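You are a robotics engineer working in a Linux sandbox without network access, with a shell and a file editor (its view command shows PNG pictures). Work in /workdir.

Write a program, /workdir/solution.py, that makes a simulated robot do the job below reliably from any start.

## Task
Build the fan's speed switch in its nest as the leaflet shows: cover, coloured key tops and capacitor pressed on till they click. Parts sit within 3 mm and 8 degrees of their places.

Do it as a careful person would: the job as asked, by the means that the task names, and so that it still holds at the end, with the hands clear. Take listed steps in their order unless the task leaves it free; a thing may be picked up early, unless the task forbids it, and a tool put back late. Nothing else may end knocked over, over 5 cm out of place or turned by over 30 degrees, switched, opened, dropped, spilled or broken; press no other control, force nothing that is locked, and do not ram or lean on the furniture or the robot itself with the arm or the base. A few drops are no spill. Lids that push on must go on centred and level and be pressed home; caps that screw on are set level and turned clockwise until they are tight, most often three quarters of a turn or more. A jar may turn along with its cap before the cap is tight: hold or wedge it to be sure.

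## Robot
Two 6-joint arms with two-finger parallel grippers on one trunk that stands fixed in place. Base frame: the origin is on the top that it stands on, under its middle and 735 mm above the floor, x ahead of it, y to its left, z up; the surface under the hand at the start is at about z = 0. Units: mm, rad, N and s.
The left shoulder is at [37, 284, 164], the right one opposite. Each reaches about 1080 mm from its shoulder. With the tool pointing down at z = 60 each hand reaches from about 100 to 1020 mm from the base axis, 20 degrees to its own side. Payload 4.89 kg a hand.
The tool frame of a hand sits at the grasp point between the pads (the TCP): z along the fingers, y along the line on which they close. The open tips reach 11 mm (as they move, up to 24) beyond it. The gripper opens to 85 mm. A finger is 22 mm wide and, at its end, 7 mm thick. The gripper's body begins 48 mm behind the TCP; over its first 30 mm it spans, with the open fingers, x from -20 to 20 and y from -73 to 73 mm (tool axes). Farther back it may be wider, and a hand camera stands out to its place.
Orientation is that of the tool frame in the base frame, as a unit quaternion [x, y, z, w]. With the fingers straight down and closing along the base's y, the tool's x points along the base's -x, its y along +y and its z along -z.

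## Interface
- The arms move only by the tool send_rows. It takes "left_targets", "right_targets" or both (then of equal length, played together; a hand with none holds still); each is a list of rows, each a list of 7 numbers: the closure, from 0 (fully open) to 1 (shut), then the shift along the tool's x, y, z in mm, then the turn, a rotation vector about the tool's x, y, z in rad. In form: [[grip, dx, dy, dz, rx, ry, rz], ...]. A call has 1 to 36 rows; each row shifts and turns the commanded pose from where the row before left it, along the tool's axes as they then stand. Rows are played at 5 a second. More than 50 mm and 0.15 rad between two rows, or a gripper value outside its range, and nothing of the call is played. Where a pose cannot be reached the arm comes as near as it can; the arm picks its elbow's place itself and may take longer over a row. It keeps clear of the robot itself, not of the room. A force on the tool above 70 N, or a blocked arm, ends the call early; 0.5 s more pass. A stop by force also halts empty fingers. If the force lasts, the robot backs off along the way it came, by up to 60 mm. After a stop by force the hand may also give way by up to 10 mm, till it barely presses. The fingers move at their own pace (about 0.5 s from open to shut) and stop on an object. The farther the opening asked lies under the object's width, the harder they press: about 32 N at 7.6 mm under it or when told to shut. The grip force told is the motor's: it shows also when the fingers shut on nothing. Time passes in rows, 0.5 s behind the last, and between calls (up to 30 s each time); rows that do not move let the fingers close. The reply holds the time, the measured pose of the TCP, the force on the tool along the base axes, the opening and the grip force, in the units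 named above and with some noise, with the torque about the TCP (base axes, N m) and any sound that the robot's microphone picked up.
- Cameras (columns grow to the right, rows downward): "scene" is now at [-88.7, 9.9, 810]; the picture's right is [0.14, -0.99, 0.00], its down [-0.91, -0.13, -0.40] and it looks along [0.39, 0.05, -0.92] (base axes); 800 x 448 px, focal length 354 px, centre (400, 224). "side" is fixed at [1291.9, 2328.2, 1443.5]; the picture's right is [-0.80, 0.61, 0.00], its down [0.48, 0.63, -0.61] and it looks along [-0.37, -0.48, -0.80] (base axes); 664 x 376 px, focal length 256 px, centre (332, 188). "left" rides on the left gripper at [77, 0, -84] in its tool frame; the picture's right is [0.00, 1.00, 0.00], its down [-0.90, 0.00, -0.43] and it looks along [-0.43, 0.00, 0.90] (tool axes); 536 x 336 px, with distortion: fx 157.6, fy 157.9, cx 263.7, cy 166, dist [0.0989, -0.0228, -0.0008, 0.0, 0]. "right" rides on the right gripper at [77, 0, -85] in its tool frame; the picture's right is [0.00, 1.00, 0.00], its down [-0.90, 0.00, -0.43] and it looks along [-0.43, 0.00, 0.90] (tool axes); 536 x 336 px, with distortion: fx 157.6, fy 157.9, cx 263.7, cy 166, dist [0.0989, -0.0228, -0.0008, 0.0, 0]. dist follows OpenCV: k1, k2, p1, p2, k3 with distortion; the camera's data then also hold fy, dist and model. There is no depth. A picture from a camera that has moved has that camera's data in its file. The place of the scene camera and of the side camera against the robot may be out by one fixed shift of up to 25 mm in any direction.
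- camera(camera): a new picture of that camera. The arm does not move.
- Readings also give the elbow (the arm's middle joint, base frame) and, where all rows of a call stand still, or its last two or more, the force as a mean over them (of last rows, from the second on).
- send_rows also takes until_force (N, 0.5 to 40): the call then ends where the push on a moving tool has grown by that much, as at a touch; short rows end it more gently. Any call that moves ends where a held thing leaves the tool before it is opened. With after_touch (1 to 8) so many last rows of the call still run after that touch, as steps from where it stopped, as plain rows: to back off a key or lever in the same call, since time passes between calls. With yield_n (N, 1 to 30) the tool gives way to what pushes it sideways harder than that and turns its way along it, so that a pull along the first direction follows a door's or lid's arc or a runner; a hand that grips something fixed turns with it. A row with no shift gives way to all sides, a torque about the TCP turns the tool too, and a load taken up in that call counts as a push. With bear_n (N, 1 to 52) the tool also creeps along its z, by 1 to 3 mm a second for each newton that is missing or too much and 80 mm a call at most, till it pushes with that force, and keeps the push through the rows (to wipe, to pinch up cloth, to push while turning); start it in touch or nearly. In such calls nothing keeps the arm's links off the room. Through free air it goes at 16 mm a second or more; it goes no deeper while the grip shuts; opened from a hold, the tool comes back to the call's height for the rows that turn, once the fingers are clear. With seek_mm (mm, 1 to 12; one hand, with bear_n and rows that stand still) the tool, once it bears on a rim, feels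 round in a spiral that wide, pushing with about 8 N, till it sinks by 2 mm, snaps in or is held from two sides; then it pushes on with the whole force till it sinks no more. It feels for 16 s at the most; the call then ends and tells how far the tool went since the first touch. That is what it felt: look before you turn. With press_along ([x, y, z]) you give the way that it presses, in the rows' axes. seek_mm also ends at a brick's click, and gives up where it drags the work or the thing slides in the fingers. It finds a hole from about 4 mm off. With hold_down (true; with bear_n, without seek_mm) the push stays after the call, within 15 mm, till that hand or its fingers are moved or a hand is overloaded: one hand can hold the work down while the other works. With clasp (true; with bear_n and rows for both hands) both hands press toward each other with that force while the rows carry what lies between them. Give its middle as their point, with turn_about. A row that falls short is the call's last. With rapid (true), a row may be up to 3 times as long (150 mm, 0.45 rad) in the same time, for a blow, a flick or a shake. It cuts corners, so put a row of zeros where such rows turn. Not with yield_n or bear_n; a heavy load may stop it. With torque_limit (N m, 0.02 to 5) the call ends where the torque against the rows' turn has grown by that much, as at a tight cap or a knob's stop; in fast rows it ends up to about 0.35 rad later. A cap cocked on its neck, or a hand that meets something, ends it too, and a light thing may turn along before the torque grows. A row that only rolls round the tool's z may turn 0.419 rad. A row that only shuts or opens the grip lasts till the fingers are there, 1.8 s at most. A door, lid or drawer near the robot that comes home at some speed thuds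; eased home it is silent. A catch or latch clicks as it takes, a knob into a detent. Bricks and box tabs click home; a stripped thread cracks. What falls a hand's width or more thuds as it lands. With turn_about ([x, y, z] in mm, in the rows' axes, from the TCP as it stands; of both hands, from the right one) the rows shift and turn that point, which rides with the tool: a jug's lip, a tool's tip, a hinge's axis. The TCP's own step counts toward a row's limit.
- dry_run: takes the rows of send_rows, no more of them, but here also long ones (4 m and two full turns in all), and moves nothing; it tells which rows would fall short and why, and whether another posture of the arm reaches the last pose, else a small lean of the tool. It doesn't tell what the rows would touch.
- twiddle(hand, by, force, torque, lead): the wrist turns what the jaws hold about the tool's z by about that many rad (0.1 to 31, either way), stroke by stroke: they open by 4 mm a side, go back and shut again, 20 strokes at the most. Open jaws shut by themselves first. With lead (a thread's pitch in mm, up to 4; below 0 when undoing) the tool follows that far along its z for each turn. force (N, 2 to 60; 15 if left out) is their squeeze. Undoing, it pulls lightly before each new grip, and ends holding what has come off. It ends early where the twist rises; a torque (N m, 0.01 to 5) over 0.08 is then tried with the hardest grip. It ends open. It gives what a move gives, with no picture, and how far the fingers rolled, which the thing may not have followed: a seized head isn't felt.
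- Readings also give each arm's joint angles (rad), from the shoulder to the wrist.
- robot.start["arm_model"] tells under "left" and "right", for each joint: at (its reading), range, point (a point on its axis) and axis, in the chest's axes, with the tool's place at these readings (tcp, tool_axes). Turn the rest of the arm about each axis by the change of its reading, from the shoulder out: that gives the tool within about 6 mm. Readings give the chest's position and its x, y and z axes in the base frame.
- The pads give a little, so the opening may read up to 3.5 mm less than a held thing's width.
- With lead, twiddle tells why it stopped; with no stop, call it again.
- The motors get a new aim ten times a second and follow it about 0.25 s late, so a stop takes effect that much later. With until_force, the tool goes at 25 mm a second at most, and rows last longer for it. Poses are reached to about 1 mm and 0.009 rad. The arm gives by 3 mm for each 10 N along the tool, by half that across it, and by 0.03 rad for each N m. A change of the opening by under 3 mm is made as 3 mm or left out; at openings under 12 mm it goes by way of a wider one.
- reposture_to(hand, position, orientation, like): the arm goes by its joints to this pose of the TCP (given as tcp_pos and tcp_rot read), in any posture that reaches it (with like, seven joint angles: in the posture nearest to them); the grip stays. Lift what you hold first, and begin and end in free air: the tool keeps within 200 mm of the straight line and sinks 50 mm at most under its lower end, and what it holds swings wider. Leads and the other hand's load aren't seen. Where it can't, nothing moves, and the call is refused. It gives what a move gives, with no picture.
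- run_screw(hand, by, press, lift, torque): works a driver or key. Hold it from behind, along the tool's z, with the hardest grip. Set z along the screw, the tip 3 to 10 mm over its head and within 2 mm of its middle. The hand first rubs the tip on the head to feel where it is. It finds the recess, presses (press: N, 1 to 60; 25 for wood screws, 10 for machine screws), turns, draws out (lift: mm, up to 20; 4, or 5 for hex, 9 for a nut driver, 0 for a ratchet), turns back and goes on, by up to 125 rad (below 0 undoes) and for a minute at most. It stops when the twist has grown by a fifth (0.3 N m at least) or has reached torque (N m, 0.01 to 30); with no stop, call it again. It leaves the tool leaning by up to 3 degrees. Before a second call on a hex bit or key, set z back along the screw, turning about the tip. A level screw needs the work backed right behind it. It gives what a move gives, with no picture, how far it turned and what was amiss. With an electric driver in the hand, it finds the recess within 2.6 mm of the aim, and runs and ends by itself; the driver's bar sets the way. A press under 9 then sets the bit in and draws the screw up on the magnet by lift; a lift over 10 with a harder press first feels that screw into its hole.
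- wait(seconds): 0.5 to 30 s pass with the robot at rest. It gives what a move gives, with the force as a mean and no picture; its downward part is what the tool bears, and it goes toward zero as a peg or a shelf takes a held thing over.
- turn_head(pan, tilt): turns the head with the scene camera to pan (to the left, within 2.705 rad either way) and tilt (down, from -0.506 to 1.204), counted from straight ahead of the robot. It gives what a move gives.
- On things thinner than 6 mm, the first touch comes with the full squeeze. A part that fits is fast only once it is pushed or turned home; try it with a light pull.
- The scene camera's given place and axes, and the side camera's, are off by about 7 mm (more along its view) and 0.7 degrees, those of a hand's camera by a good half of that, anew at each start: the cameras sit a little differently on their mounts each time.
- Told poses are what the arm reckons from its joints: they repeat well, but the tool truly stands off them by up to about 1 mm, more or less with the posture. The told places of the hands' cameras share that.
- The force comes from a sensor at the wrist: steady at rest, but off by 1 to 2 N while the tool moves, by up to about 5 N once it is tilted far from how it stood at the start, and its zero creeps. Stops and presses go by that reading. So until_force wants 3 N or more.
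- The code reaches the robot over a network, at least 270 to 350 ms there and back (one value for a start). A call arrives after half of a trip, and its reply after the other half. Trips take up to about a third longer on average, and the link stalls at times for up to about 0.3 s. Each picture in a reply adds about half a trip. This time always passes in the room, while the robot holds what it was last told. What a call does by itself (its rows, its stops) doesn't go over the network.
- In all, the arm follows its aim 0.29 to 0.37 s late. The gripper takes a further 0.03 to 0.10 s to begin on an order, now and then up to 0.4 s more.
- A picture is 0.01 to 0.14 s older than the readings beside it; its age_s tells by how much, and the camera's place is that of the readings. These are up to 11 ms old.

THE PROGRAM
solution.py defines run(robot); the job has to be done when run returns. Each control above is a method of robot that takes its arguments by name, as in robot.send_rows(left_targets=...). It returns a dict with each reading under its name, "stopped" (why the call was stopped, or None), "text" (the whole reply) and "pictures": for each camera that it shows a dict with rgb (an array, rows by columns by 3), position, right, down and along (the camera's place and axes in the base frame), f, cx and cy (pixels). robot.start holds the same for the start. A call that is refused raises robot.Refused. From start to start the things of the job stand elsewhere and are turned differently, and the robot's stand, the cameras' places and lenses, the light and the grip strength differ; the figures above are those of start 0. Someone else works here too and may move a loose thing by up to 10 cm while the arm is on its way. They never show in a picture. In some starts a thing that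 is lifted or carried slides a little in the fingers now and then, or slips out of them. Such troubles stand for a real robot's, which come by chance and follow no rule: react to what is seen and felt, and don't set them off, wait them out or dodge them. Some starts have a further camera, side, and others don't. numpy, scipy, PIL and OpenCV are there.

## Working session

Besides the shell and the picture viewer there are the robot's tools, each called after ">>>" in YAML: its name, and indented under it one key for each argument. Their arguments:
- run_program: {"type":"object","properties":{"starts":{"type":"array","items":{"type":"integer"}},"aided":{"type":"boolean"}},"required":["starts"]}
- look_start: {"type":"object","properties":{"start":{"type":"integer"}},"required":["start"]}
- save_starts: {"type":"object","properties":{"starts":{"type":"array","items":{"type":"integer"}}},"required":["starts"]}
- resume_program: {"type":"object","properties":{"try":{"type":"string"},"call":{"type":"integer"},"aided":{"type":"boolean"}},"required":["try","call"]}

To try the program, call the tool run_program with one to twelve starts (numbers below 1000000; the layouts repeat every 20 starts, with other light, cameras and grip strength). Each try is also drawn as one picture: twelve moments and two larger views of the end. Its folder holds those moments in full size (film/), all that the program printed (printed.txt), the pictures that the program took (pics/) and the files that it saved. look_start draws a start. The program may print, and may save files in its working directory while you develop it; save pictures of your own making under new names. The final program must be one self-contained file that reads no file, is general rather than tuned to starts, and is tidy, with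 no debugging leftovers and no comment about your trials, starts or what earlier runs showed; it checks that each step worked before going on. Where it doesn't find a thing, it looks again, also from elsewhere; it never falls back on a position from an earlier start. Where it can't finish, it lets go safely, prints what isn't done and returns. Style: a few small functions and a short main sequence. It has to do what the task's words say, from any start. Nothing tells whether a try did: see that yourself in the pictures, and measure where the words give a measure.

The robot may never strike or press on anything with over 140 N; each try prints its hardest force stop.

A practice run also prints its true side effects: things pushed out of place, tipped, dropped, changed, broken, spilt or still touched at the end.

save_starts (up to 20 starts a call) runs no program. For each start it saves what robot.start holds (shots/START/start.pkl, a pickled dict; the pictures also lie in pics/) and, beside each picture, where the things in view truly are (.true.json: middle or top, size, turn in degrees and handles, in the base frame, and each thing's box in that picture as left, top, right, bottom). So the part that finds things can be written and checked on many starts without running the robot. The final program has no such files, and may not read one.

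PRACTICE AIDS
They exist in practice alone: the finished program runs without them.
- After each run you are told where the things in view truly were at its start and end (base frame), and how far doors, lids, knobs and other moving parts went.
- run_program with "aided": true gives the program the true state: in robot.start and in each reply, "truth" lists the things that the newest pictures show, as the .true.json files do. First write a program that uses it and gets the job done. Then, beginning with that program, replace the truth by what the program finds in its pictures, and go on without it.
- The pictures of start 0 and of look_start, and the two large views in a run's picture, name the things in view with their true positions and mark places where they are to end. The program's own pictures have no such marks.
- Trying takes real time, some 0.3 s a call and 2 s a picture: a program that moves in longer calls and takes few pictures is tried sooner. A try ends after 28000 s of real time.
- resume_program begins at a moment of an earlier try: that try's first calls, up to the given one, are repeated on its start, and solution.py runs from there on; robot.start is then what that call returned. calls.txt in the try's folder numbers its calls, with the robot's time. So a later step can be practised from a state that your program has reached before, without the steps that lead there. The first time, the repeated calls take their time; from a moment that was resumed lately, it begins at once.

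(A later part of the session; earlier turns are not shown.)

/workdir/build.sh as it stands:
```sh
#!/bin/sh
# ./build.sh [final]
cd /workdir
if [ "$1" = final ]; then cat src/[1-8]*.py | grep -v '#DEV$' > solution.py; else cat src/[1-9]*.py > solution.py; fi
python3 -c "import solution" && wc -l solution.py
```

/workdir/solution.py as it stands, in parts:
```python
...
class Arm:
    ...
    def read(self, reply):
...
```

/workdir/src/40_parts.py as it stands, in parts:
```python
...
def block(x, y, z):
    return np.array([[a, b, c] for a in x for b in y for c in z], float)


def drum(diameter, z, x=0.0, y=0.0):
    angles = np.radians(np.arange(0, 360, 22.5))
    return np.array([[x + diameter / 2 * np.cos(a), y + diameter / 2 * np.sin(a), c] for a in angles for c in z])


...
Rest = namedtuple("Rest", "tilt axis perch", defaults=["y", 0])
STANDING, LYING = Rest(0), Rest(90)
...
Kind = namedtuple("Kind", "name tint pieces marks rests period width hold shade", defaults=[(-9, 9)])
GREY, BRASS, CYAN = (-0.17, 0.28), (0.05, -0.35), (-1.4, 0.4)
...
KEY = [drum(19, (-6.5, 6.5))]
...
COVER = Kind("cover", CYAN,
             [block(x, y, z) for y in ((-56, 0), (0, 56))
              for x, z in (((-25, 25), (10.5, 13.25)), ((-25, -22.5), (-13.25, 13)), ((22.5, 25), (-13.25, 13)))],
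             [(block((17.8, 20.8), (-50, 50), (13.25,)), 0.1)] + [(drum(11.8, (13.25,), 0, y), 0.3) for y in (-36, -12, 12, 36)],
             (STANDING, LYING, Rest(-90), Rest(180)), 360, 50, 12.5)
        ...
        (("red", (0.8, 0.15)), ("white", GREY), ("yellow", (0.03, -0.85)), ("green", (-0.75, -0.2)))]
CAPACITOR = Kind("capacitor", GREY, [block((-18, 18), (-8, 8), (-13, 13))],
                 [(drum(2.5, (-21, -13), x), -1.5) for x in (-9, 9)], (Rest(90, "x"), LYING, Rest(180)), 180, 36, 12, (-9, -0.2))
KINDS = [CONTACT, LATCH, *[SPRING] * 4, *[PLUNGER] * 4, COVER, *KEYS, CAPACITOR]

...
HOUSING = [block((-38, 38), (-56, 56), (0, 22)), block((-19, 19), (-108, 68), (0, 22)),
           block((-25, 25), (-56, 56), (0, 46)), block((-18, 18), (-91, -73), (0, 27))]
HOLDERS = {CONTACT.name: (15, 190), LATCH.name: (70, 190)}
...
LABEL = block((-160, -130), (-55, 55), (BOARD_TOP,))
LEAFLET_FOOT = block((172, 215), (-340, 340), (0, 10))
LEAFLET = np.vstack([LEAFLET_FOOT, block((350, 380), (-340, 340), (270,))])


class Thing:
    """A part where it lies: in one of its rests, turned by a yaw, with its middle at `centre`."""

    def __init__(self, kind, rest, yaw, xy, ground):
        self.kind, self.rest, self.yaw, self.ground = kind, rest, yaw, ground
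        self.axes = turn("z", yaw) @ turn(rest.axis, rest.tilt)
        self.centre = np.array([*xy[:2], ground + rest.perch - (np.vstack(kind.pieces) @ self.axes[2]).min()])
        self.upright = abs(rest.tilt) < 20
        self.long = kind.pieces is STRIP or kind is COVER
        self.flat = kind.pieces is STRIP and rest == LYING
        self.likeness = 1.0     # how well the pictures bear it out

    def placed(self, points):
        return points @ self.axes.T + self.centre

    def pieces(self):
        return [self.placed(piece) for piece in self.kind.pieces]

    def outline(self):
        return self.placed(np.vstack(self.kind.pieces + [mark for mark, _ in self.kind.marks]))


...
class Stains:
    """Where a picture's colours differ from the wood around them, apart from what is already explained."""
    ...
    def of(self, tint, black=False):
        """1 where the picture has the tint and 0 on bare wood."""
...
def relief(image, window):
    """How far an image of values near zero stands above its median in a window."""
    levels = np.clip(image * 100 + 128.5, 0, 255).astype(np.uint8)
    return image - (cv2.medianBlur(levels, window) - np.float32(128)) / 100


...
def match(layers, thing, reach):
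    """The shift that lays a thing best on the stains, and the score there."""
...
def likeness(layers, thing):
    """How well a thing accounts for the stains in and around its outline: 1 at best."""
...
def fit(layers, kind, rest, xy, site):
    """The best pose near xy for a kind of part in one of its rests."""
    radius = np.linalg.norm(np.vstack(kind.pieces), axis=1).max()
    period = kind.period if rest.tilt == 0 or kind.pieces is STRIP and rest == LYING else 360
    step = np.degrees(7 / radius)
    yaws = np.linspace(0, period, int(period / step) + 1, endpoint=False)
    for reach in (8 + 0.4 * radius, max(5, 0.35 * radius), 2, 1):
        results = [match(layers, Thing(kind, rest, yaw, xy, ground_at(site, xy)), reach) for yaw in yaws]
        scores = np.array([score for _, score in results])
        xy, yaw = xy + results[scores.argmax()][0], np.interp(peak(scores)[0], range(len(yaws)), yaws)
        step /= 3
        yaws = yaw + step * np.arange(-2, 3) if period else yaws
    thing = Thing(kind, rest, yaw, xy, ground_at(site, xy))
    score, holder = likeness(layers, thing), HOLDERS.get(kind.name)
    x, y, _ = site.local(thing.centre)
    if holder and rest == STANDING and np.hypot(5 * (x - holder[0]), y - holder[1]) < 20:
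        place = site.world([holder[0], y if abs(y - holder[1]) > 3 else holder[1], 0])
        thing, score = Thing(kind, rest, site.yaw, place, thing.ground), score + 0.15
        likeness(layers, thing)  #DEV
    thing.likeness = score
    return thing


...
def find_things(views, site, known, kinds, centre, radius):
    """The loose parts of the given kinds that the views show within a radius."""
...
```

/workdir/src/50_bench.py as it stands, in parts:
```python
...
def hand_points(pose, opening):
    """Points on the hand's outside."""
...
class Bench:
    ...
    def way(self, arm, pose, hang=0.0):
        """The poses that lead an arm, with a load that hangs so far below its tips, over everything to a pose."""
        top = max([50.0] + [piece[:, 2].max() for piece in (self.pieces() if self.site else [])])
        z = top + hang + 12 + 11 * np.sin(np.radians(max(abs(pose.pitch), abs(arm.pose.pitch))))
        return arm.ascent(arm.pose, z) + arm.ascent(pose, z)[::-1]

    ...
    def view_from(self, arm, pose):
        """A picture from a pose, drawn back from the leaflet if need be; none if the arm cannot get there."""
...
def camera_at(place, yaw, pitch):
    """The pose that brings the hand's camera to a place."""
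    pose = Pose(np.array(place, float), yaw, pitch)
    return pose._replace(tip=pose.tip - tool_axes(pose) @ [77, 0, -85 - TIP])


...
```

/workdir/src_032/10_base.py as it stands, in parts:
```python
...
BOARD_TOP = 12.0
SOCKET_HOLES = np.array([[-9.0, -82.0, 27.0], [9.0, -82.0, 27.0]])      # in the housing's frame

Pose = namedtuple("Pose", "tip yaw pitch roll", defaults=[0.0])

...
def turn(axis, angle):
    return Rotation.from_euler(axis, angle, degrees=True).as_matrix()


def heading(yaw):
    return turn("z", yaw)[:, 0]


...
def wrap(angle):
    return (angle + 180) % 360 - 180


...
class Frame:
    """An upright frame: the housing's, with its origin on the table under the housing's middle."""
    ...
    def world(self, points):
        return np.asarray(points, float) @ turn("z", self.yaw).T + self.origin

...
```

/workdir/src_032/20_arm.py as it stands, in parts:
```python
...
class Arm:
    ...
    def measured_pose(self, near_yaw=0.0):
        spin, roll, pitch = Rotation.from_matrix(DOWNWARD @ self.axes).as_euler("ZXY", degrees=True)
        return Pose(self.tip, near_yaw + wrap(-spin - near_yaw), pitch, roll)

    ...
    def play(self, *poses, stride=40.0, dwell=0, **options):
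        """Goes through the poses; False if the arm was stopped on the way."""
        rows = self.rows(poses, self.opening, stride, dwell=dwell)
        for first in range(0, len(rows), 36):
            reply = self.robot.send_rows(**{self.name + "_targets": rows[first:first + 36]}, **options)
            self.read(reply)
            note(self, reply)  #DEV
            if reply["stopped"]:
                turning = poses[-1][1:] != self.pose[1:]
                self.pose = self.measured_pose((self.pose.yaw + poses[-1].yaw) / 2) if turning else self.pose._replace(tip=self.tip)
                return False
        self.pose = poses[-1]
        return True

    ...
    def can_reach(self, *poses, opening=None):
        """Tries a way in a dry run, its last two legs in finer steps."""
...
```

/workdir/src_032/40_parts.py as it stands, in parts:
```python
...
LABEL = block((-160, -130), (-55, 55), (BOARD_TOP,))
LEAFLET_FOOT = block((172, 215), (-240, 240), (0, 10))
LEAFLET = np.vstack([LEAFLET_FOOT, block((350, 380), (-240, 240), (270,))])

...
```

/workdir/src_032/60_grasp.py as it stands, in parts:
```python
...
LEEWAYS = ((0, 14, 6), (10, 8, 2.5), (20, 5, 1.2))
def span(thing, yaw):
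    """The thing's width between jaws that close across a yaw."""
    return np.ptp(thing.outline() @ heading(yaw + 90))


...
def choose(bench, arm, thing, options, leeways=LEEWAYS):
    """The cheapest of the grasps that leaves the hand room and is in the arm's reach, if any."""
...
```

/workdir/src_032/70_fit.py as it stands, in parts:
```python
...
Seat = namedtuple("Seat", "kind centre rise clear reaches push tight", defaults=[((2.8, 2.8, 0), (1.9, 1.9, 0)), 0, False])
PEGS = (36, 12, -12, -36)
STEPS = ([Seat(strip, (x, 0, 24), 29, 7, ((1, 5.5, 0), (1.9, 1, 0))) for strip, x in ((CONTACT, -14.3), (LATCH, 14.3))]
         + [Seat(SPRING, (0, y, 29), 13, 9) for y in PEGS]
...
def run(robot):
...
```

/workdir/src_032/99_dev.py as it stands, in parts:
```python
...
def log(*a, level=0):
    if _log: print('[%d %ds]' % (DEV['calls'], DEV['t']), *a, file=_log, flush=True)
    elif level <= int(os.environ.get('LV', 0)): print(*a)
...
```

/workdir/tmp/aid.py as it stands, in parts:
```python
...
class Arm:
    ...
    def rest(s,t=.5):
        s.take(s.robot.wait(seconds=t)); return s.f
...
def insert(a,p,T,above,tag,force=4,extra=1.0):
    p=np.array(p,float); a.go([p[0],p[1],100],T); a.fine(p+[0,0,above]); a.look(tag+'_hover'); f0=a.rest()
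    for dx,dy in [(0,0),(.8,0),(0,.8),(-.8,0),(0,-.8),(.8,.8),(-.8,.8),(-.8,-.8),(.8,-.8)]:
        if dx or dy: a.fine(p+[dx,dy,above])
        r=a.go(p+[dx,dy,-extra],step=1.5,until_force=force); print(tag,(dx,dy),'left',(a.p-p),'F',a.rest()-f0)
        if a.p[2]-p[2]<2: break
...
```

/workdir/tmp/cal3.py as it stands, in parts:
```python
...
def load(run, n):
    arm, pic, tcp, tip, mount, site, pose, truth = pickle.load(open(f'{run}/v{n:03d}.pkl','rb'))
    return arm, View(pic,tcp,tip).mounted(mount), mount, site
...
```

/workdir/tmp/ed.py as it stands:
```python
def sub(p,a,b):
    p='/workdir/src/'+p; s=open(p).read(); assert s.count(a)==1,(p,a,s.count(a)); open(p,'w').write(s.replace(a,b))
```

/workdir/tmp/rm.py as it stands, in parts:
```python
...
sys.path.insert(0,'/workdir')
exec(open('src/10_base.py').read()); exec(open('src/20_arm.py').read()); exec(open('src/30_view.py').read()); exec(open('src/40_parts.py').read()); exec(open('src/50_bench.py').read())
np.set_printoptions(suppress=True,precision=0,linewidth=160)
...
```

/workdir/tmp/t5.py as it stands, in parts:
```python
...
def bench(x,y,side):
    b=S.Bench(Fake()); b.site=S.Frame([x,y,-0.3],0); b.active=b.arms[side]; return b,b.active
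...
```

View /workdir/tmp/o.png

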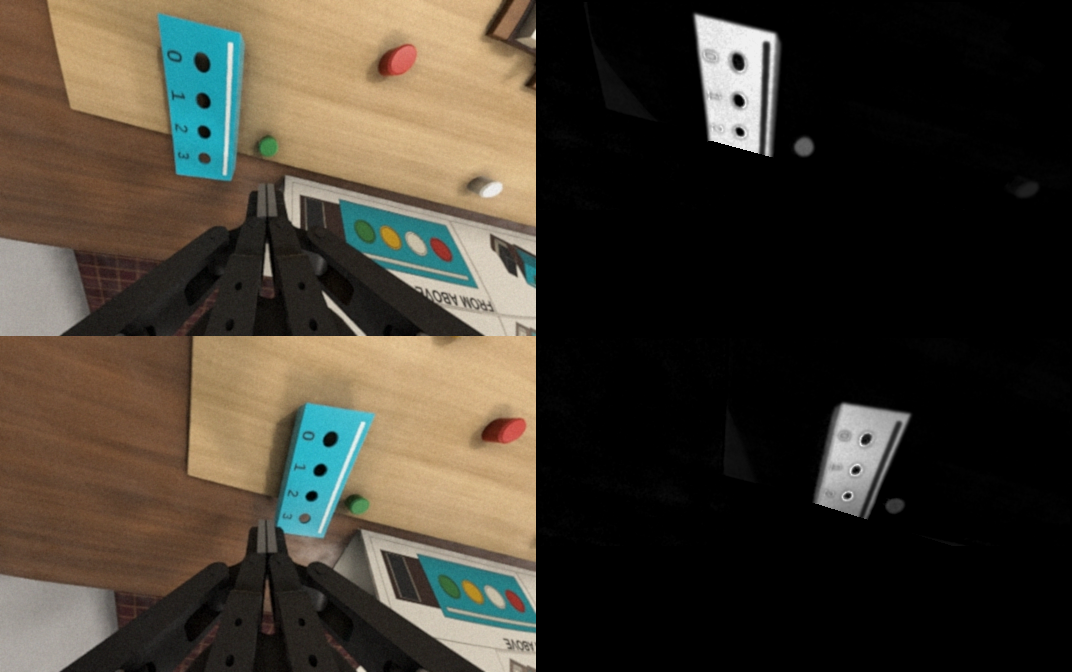

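```bash
cd /workdir; python3 - <<'E'
import sys; sys.path.insert(0,'tmp')
from ed import sub
sub('40_parts.py','''LEAFLET_FOOT = block((172, 215), (-340, 340), (0, 10))
LEAFLET = np.vstack([LEAFLET_FOOT, block((350, 380), (-340, 340), (270,))])''','''LEAFLET_FOOT = block((172, 215), (-240, 240), (0, 10))
LEAFLET = np.vstack([block((172, 380), (-340, 340), (10,)), block((350, 380), (-340, 340), (270,))])''')
sub('40_parts.py','max(5, 0.35 * radius), 2, 1)','max(5, 0.42 * radius), 2, 1)')
E
./build.sh; cat > tmp/cv2.py <<'E'
import sys; sys.path.insert(0,'/workdir/tmp')
from cal3 import *
from multiprocessing import Pool
def one(run):
    out=[]; last=[]
    for l in open(run+'/log.txt'):
        m=re.search(r'  view (\d+)',l)
        if m: last.append(int(m[1]))
        if '] cover Rest' in l and len(out)<2:
            L=[load(run,n) for n in last[-2:]]; views=[x[1] for x in L]; site=Frame(*L[0][3])
            T=[t for t in pickle.load(open(f'{run}/v{last[-1]:03d}.pkl','rb'))[-1] if 'cover' in t['name']][0]
            th=find_things(views,site,HOUSING,[COVER],np.array(T['centre']),100)
            if not th: out.append('NONE'); continue
            t=th[0]
            known=[site.world(p) for p in HOUSING+[LABEL,LEAFLET_FOOT]]
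            layers=[(s,s.of(CYAN)) for s in (Stains(v,known) for v in views)]
            alt=likeness(layers,Thing(COVER,STANDING,t.yaw+180,t.centre,t.ground))
            out.append('%s r%d e%.1f y%.0f m%.3f'%(run[-3:],t.rest.tilt,np.linalg.norm((t.centre-T['centre'])[:2]),wrap(t.yaw-90-T['yaw']),t.likeness-alt))
    return ' | '.join(out)
with Pool(4) as p: print(' | '.join(p.map(one,sorted(glob.glob('runs/03[023]_*')))))
E
mv tmp/cv2.py tmp/cover2.py; time python3 tmp/cover2.py
```

```text
1194 solution.py
201 r0 e0.4 y0 m0.044 | 202 r0 e0.5 y0 m0.043 | 203 r0 e0.2 y0 m0.042 | 203 r0 e0.3 y-0 m0.041 | 204 r0 e0.3 y-1 m0.039 | 206 r0 e0.3 y0 m0.043 | 206 r0 e0.3 y-0 m0.042 | 207 r0 e0.5 y0 m0.041 | 209 r0 e0.7 y-0 m0.047 | 210 r0 e0.5 y0 m0.040 |  | 215 r0 e0.6 y-0 m0.039 | 216 r0 e0.3 y-0 m0.041 | 222 r0 e0.3 y0 m0.044 | 222 r0 e0.5 y0 m0.047 | 300 r0 e0.7 y0 m0.044 | 301 r0 e0.6 y0 m0.044 | 302 r0 e1.0 y0 m0.044 | 303 r0 e0.6 y0 m0.044 | 304 r0 e0.2 y-0 m0.038 | 305 r0 e0.1 y-0 m0.046 | 306 r0 e0.6 y0 m0.040 | 307 r0 e0.8 y-0 m0.046 | 308 r0 e0.7 y-0 m0.043 | 309 r0 e0.4 y-0 m0.046 | 310 r0 e0.1 y1 m0.046 | 311 r0 e0.4 y-0 m0.039 | 312 r0 e0.8 y0 m0.039 | 313 r0 e1.2 y-0 m0.043 | 314 r0 e0.3 y0 m0.043 | 315 r0 e0.5 y0 m0.042 | 316 r0 e0.7 y-0 m0.044 | 317 r0 e0.1 y0 m0.040 | 318 r0 e0.0 y-0 m0.042 | 319 r0 e0.4 y1 m0.048 | 321 r0 e0.2 y1 m0.047 | 325 r0 e0.2 y-0 m0.043 | 328 r0 e1.4 y-1 m0.043 | 328 r0 e0.5 y-0 m0.048 | 331 r0 e0.6 y0 m0.039
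real	1m25.744s
user	2m46.417s
sys	0m1.168s
```

```bash
cd /workdir; ./build.sh final; awk 'length>125{print FILENAME":"NR": "length": "$0}' solution.py; python3 - <<'E'
import ast,re,collections
src=open('/workdir/solution.py').read(); t=ast.parse(src)
names=collections.Counter(re.findall(r'[A-Za-z_][A-Za-z_0-9]*',src))
defs=[n.name for n in ast.walk(t) if isinstance(n,(ast.FunctionDef,ast.ClassDef))]+[x.id for n in ast.walk(t) if isinstance(n,ast.Assign) for y in n.targets for x in ast.walk(y) if isinstance(x,ast.Name)]+[x.attr for n in ast.walk(t) if isinstance(n,ast.Assign) for y in n.targets for x in ast.walk(y) if isinstance(x,ast.Attribute)]
print([d for d in set(defs) if names[d]<2])
print(sorted([(n.end_lineno-n.lineno+1,n.name) for n in ast.walk(t) if isinstance(n,ast.FunctionDef)])[-8:])
E
grep -n "log(\|DEV\|truth" solution.py; grep -n -B3 "^# -----" solution.py | head -50
```

```text
1123 solution.py
solution.py:126: 132:                 self.pose = self.measured_pose((self.pose.yaw + poses[-1].yaw) / 2) if turning else self.pose._replace(tip=self.tip)
solution.py:369: 129:              [(block((17.8, 20.8), (-50, 50), (13.25,)), 0.1)] + [(drum(11.8, (13.25,), 0, y), 0.3) for y in (-36, -12, 12, 36)],
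solution.py:371: 133: KEYS = [Kind(name + " key top", tint, KEY, [], (STANDING, LYING), 0, 19, 3, (0.05, 9) if tint == GREY else (-9, 9)) for name, tint in
solution.py:374: 129:                  [(drum(2.5, (-21, -13), x), -1.5) for x in (-9, 9)], (Rest(90, "x"), LYING, Rest(180)), 180, 36, 12, (-9, -0.2))
solution.py:381: 126: FIXTURES = ([block((x - 8, x + 8), (y + end - 6, y + end + 6), (0, 23)) for x, y in HOLDERS.values() for end in (-43.5, 43.5)]
solution.py:439: 127:         self.near, self.wide = (np.dstack([relief(red - green, window), relief(blue - green, window)]) for window in (61, 161))
solution.py:542: 126:     known = [site.world(piece) for piece in known + [LABEL, LEAFLET_FOOT]] + [drum(165, (0, 120), 60, y) for y in (-420, 420)]
solution.py:690: 126:             spot = arm.base + turn("z", yaw) @ [max(distance - back, 150), aside * (-1) ** again, 175 + pitch + again % 3 * 8]
solution.py:818: 136:     spots = [(1.5, 0), (1.5, -5), (1.5, 5), (middle - 4, 0), (middle - 2, -5), (middle - 4, 5)] + [(middle + 1.5, 0)] * int(middle > 10)
solution.py:823: 138:         awkward = span(thing, yaw) + (0 if thing.upright else 20 * abs(thing.axes[:, 2] @ heading(yaw + 90)) + abs(wrap(4 * offset)) / 12)
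solution.py:873: 126:     """Grips a part and tells how it is held; None, with the jaws clear again, if what they find is not between the widths."""
solution.py:893: 132:         if room(hand_points(cross.pose, cross.opening)) > 2.5 and arm.can_reach(*bench.way(arm, cross.pose), opening=cross.opening):
solution.py:940: 126:             if (not choosy or choose(bench, arm, placed, onward, LEEWAYS[:1])) and arm.can_reach(*bench.way(arm, pose, hang)):
solution.py:1005: 144:     grid = 0.45 * np.array([[2 * x + yaw % 2, 2 * y, yaw] for x in range(-3, 4) for y in range(-6, 7) for yaw in range(-3, 4) if x or y or yaw])
solution.py:1049: 127:     quarter = np.sign(wrap(grasp.pose.yaw - thing.yaw)) if kind is COVER else 1 if grasp.tilt else np.sign(arm.pose.yaw + 1e-6)
[]
[(20, 'choose'), (20, 'fit'), (20, 'run'), (20, 'socket_holes'), (21, 'install'), (22, 'find_housing'), (22, 'hand_over'), (31, 'find_things')]
197:        self.log = np.log(picture["rgb"].astype(np.float32) + 8)
70-        return (np.asarray(points, float) - self.origin) @ turn("z", self.yaw)
71-
72-
73:# ---------------------------------------------------------------- the arms
--
186-        return view.mounted(self.mount)
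187-
188-
189:# ---------------------------------------------------------------- pictures
--
257-    return place
258-
259-
260:# ---------------------------------------------------------------- finding the housing
--
333-    return Frame(site.world(socket) - turn("z", yaw) @ socket, yaw)
334-
335-
336:# ---------------------------------------------------------------- the parts
--
413-    return site.origin[2] + (BOARD_TOP if abs(x) < 160 and abs(y) < 420 else 0.0)
414-
415-
416:# ---------------------------------------------------------------- finding the parts
--
570-    return things
571-
572-
573:# ---------------------------------------------------------------- the bench
--
753-    raise Failed("the housing is nowhere to be seen")
754-
755-
756:# ---------------------------------------------------------------- picking up and putting down
--
985-            return grasp and set_aside(bench, thing, grasp)
986-
987-
988:# ---------------------------------------------------------------- fitting the parts
```

```bash
cd /workdir; python3 - <<'E'
import glob,re,collections
H=collections.defaultdict(list)
for run in sorted(glob.glob('runs/0[23][02349]_*')):
    k=None
    for l in open(run+'/log.txt'):
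        m=re.match(r'\[\d+ \d+s\] ([a-z]+)',l)
        if m: k={'red':'key','white':'key','yellow':'key','green':'key','contact':'strip','latch':'strip'}.get(m[1],m[1])
        m=re.search(r' down \[.*?\] left \[(.*?)\]',l)
        if m: H[k].append(float(m[1].split()[-1]))
import numpy as np
for k,v in H.items():
    c=collections.Counter(np.round(v).astype(int).tolist()); print(k,sorted(c.items()))
E
```

```text
Traceback (most recent call last):
  File "<stdin>", line 5, in <module>
FileNotFoundError: [Errno 2] No such file or directory: 'runs/023_start2/log.txt'
```

```bash
cd /workdir; python3 - <<'E'
import glob,re,collections
H=collections.defaultdict(list)
for run in sorted(glob.glob('runs/02[24]_*')+glob.glob('runs/03[023]_*')):
    k=None
    for l in open(run+'/log.txt'):
        m=re.match(r'\[\d+ \d+s\] ([a-z]+)',l)
        if m: k={'red':'key','white':'key','yellow':'key','green':'key','contact':'strip','latch':'strip'}.get(m[1],m[1])
        m=re.search(r' down \[.*?\] left \[(.*?)\]',l)
        if m: H[k].append(float(m[1].split()[-1]))
import numpy as np
for k,v in H.items():
    c=collections.Counter(np.round(v).astype(int).tolist()); print(k,' '.join('%d:%d'%x for x in sorted(c.items())))
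E
```

```text
strip 0:112 1:4 2:1 10:5 12:1 14:1 28:9 29:2 30:2
spring -1:8 0:220 1:1 13:16 14:42 15:1
plunger -1:9 0:206 1:2 9:3 10:48
cover 1:30 2:20 6:9 7:3 11:1 12:5 20:2 23:30 24:20 27:1 28:3 29:2
key -2:1 -1:67 0:144 4:1 5:5 6:4 7:1
capacitor 3:6 4:30 5:10 6:12 7:15 8:21 9:8 10:2 11:2
```

```bash
cd /workdir; python3 - <<'E'
import sys; sys.path.insert(0,'tmp')
from ed import sub
sub('20_arm.py','''                turning = poses[-1][1:] != self.pose[1:]
                self.pose = self.measured_pose((self.pose.yaw + poses[-1].yaw) / 2) if turning else self.pose._replace(tip=self.tip)
''','''                if poses[-1][1:] == self.pose[1:]:
                    self.pose = self.pose._replace(tip=self.tip)
                else:
                    self.pose = self.measured_pose((self.pose.yaw + poses[-1].yaw) / 2)
''')
sub('40_parts.py','''             [(block((17.8, 20.8), (-50, 50), (13.25,)), 0.1)] + [(drum(11.8, (13.25,), 0, y), 0.3) for y in (-36, -12, 12, 36)],''',
'''             [(block((17.8, 20.8), (-50, 50), (13.25,)), 0.1)] + [(drum(11.8, (13.25,), 0, y), 0.3) for y in PEGS],''')
sub('70_fit.py','''PEGS = (36, 12, -12, -36)
''','')
sub('10_base.py','''SOCKET_HOLES = np.array([[-9.0, -82.0, 27.0], [9.0, -82.0, 27.0]])      # in the housing's frame
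''','''SOCKET_HOLES = np.array([[-9.0, -82.0, 27.0], [9.0, -82.0, 27.0]])      # in the housing's frame
PEGS = (36, 12, -12, -36)                   # where the four keys stand along the housing's y
''')
sub('40_parts.py','''KEYS = [Kind(name + " key top", tint, KEY, [], (STANDING, LYING), 0, 19, 3, (0.05, 9) if tint == GREY else (-9, 9)) for name, tint in
        (("red", (0.8, 0.15)), ("white", GREY), ("yellow", (0.03, -0.85)), ("green", (-0.75, -0.2)))]''',
'''KEYS = [Kind(name + " key top", tint, KEY, [], (STANDING, LYING), 0, 19, 3, (0.05, 9) if tint == GREY else (-9, 9))
        for name, tint in (("red", (0.8, 0.15)), ("white", GREY), ("yellow", (0.03, -0.85)), ("green", (-0.75, -0.2)))]''')
sub('40_parts.py','''CAPACITOR = Kind("capacitor", GREY, [block((-18, 18), (-8, 8), (-13, 13))],
                 [(drum(2.5, (-21, -13), x), -1.5) for x in (-9, 9)], (Rest(90, "x"), LYING, Rest(180)), 180, 36, 12, (-9, -0.2))''',
'''CAPACITOR = Kind("capacitor", GREY, [block((-18, 18), (-8, 8), (-13, 13))],
                 [(drum(2.5, (-21, -13), x), -1.5) for x in (-9, 9)],
                 (Rest(90, "x"), LYING, Rest(180)), 180, 36, 12, (-9, -0.2))''')
sub('40_parts.py','''FIXTURES = ([block((x - 8, x + 8), (y + end - 6, y + end + 6), (0, 23)) for x, y in HOLDERS.values() for end in (-43.5, 43.5)]
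''','''FIXTURES = ([block((x - 8, x + 8), (y + end - 6, y + end + 6), (0, 23))
             for x, y in HOLDERS.values() for end in (-43.5, 43.5)]
''')
sub('40_parts.py','''        self.near, self.wide = (np.dstack([relief(red - green, window), relief(blue - green, window)]) for window in (61, 161))
''','''        self.near, self.wide = (np.dstack([relief(red - green, window), relief(blue - green, window)])
                                for window in (61, 161))
''')
sub('40_parts.py','''    known = [site.world(piece) for piece in known + [LABEL, LEAFLET_FOOT]] + [drum(165, (0, 120), 60, y) for y in (-420, 420)]
''','''    known = [site.world(piece) for piece in known + [LABEL, LEAFLET_FOOT]] + ARM_BASES
''')
sub('40_parts.py','''

class Thing:
''','''
ARM_BASES = [drum(165, (0, 120), 60, y) for y in (-420, 420)]       # in the robot's frame


class Thing:
''')
sub('50_bench.py','''            spot = arm.base + turn("z", yaw) @ [max(distance - back, 150), aside * (-1) ** again, 175 + pitch + again % 3 * 8]
            views += self.view_from(arm, camera_at(spot, yaw, pitch))
''','''            spot = [max(distance - back, 150), aside * (-1) ** again, 175 + pitch + again % 3 * 8]
            views += self.view_from(arm, camera_at(arm.base + turn("z", yaw) @ spot, yaw, pitch))
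''')
sub('60_grasp.py','''    spots = [(1.5, 0), (1.5, -5), (1.5, 5), (middle - 4, 0), (middle - 2, -5), (middle - 4, 5)] + [(middle + 1.5, 0)] * int(middle > 10)
    if thing.long:
        spots = [(middle - 2, along) for along in (0, -15, 15, -30, 30, -42, 42)]
''','''    spots = [(1.5, 0), (1.5, -5), (1.5, 5), (middle - 4, 0), (middle - 2, -5), (middle - 4, 5)]
    if thing.long:
        spots = [(middle - 2, along) for along in (0, -15, 15, -30, 30, -42, 42)]
    elif middle > 10:
        spots.append((middle + 1.5, 0))
''')
sub('60_grasp.py','''        awkward = span(thing, yaw) + (0 if thing.upright else 20 * abs(thing.axes[:, 2] @ heading(yaw + 90)) + abs(wrap(4 * offset)) / 12)
''','''        awkward = span(thing, yaw)
        if not thing.upright:
            awkward += 20 * abs(thing.axes[:, 2] @ heading(yaw + 90)) + abs(wrap(4 * offset)) / 12
''')
sub('60_grasp.py','''"""Grips a part and tells how it is held; None, with the jaws clear again, if what they find is not between the widths."""''',
'''"""Grips a part and tells how it is held; None, with the jaws clear again, if they find nothing of these widths."""''')
sub('60_grasp.py','''        if room(hand_points(cross.pose, cross.opening)) > 2.5 and arm.can_reach(*bench.way(arm, cross.pose), opening=cross.opening):
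''','''        roomy = room(hand_points(cross.pose, cross.opening)) > 2.5
        if roomy and arm.can_reach(*bench.way(arm, cross.pose), opening=cross.opening):
''')
sub('60_grasp.py','''            if (not choosy or choose(bench, arm, placed, onward, LEEWAYS[:1])) and arm.can_reach(*bench.way(arm, pose, hang)):
''','''            suits = not choosy or choose(bench, arm, placed, onward, LEEWAYS[:1])
            if suits and arm.can_reach(*bench.way(arm, pose, hang)):
''')
sub('70_fit.py','''    grid = 0.45 * np.array([[2 * x + yaw % 2, 2 * y, yaw] for x in range(-3, 4) for y in range(-6, 7) for yaw in range(-3, 4) if x or y or yaw])
''','''    grid = 0.45 * np.array([[2 * x + yaw % 2, 2 * y, yaw]
                            for x in range(-3, 4) for y in range(-6, 7) for yaw in range(-3, 4) if x or y or yaw])
''')
sub('70_fit.py','''    quarter = np.sign(wrap(grasp.pose.yaw - thing.yaw)) if kind is COVER else 1 if grasp.tilt else np.sign(arm.pose.yaw + 1e-6)
''','''    if kind is COVER:       # its stripe has to end on the far side
        quarter = np.sign(wrap(grasp.pose.yaw - thing.yaw))
    else:
        quarter = 1 if grasp.tilt or arm.pose.yaw >= 0 else -1
''')
E
./build.sh final; awk 'length>123{print NR": "length": "$0}' solution.py; sed -n 378,398p solution.py; cp -r src src_034
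```

```text
1140 solution.py
436: 124:     return cv2.warpAffine(image, np.float32([[1, 0, -corner[0]], [0, 1, -corner[1]]]), tuple(size), flags=cv2.INTER_NEAREST)
564: 124:             blob = (labels == labels[spot]) & (labels > 0) | (np.hypot(*np.moveaxis(stains.pixels - spot[::-1], -1, 0)) < 3)
572: 124:             if thing.likeness > 0.72 and all(clearance([thing.centre], map(solid, other.pieces())) > 3 for other in things):
752: 125:         for yaw, pitch, ahead, aside, z in ((0, 0, 40, 0, 190), (0, 0, 50, 70, 85), (0, 25, 30, -50, 55), (0, -25, 0, 0, 55),
1017: 125:     """The poses to try round an edge, the likeliest first: a long part that is caught by one end has to go the other way."""
1026: 124:     """Hops over to a place at an edge's height and tries to go deeper; where along y it is caught, or None if it is not."""
                 (Rest(90, "x"), LYING, Rest(180)), 180, 36, 12, (-9, -0.2))
KINDS = [CONTACT, LATCH, *[SPRING] * 4, *[PLUNGER] * 4, COVER, *KEYS, CAPACITOR]

# What stands fixed on the board, in the housing's frame.
HOUSING = [block((-38, 38), (-56, 56), (0, 22)), block((-19, 19), (-108, 68), (0, 22)),
           block((-25, 25), (-56, 56), (0, 46)), block((-18, 18), (-91, -73), (0, 27))]
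HOLDERS = {CONTACT.name: (15, 190), LATCH.name: (70, 190)}
FIXTURES = ([block((x - 8, x + 8), (y + end - 6, y + end + 6), (0, 23))
             for x, y in HOLDERS.values() for end in (-43.5, 43.5)]
            + [drum(7, (0, 22), -85, y) for y in (150, 200, 250, 300)] + [block((22, 58), (311, 329), (0, 23))])
BOARD = block((-160, 160), (-420, 420), (0, BOARD_TOP))
LABEL = block((-160, -130), (-55, 55), (BOARD_TOP,))
LEAFLET_FOOT = block((172, 215), (-240, 240), (0, 10))
LEAFLET = np.vstack([block((172, 380), (-340, 340), (10,)), block((350, 380), (-340, 340), (270,))])

ARM_BASES = [drum(165, (0, 120), 60, y) for y in (-420, 420)]       # in the robot's frame


class Thing:
    """A part where it lies: in one of its rests, turned by a yaw, with its middle at `centre`."""
```

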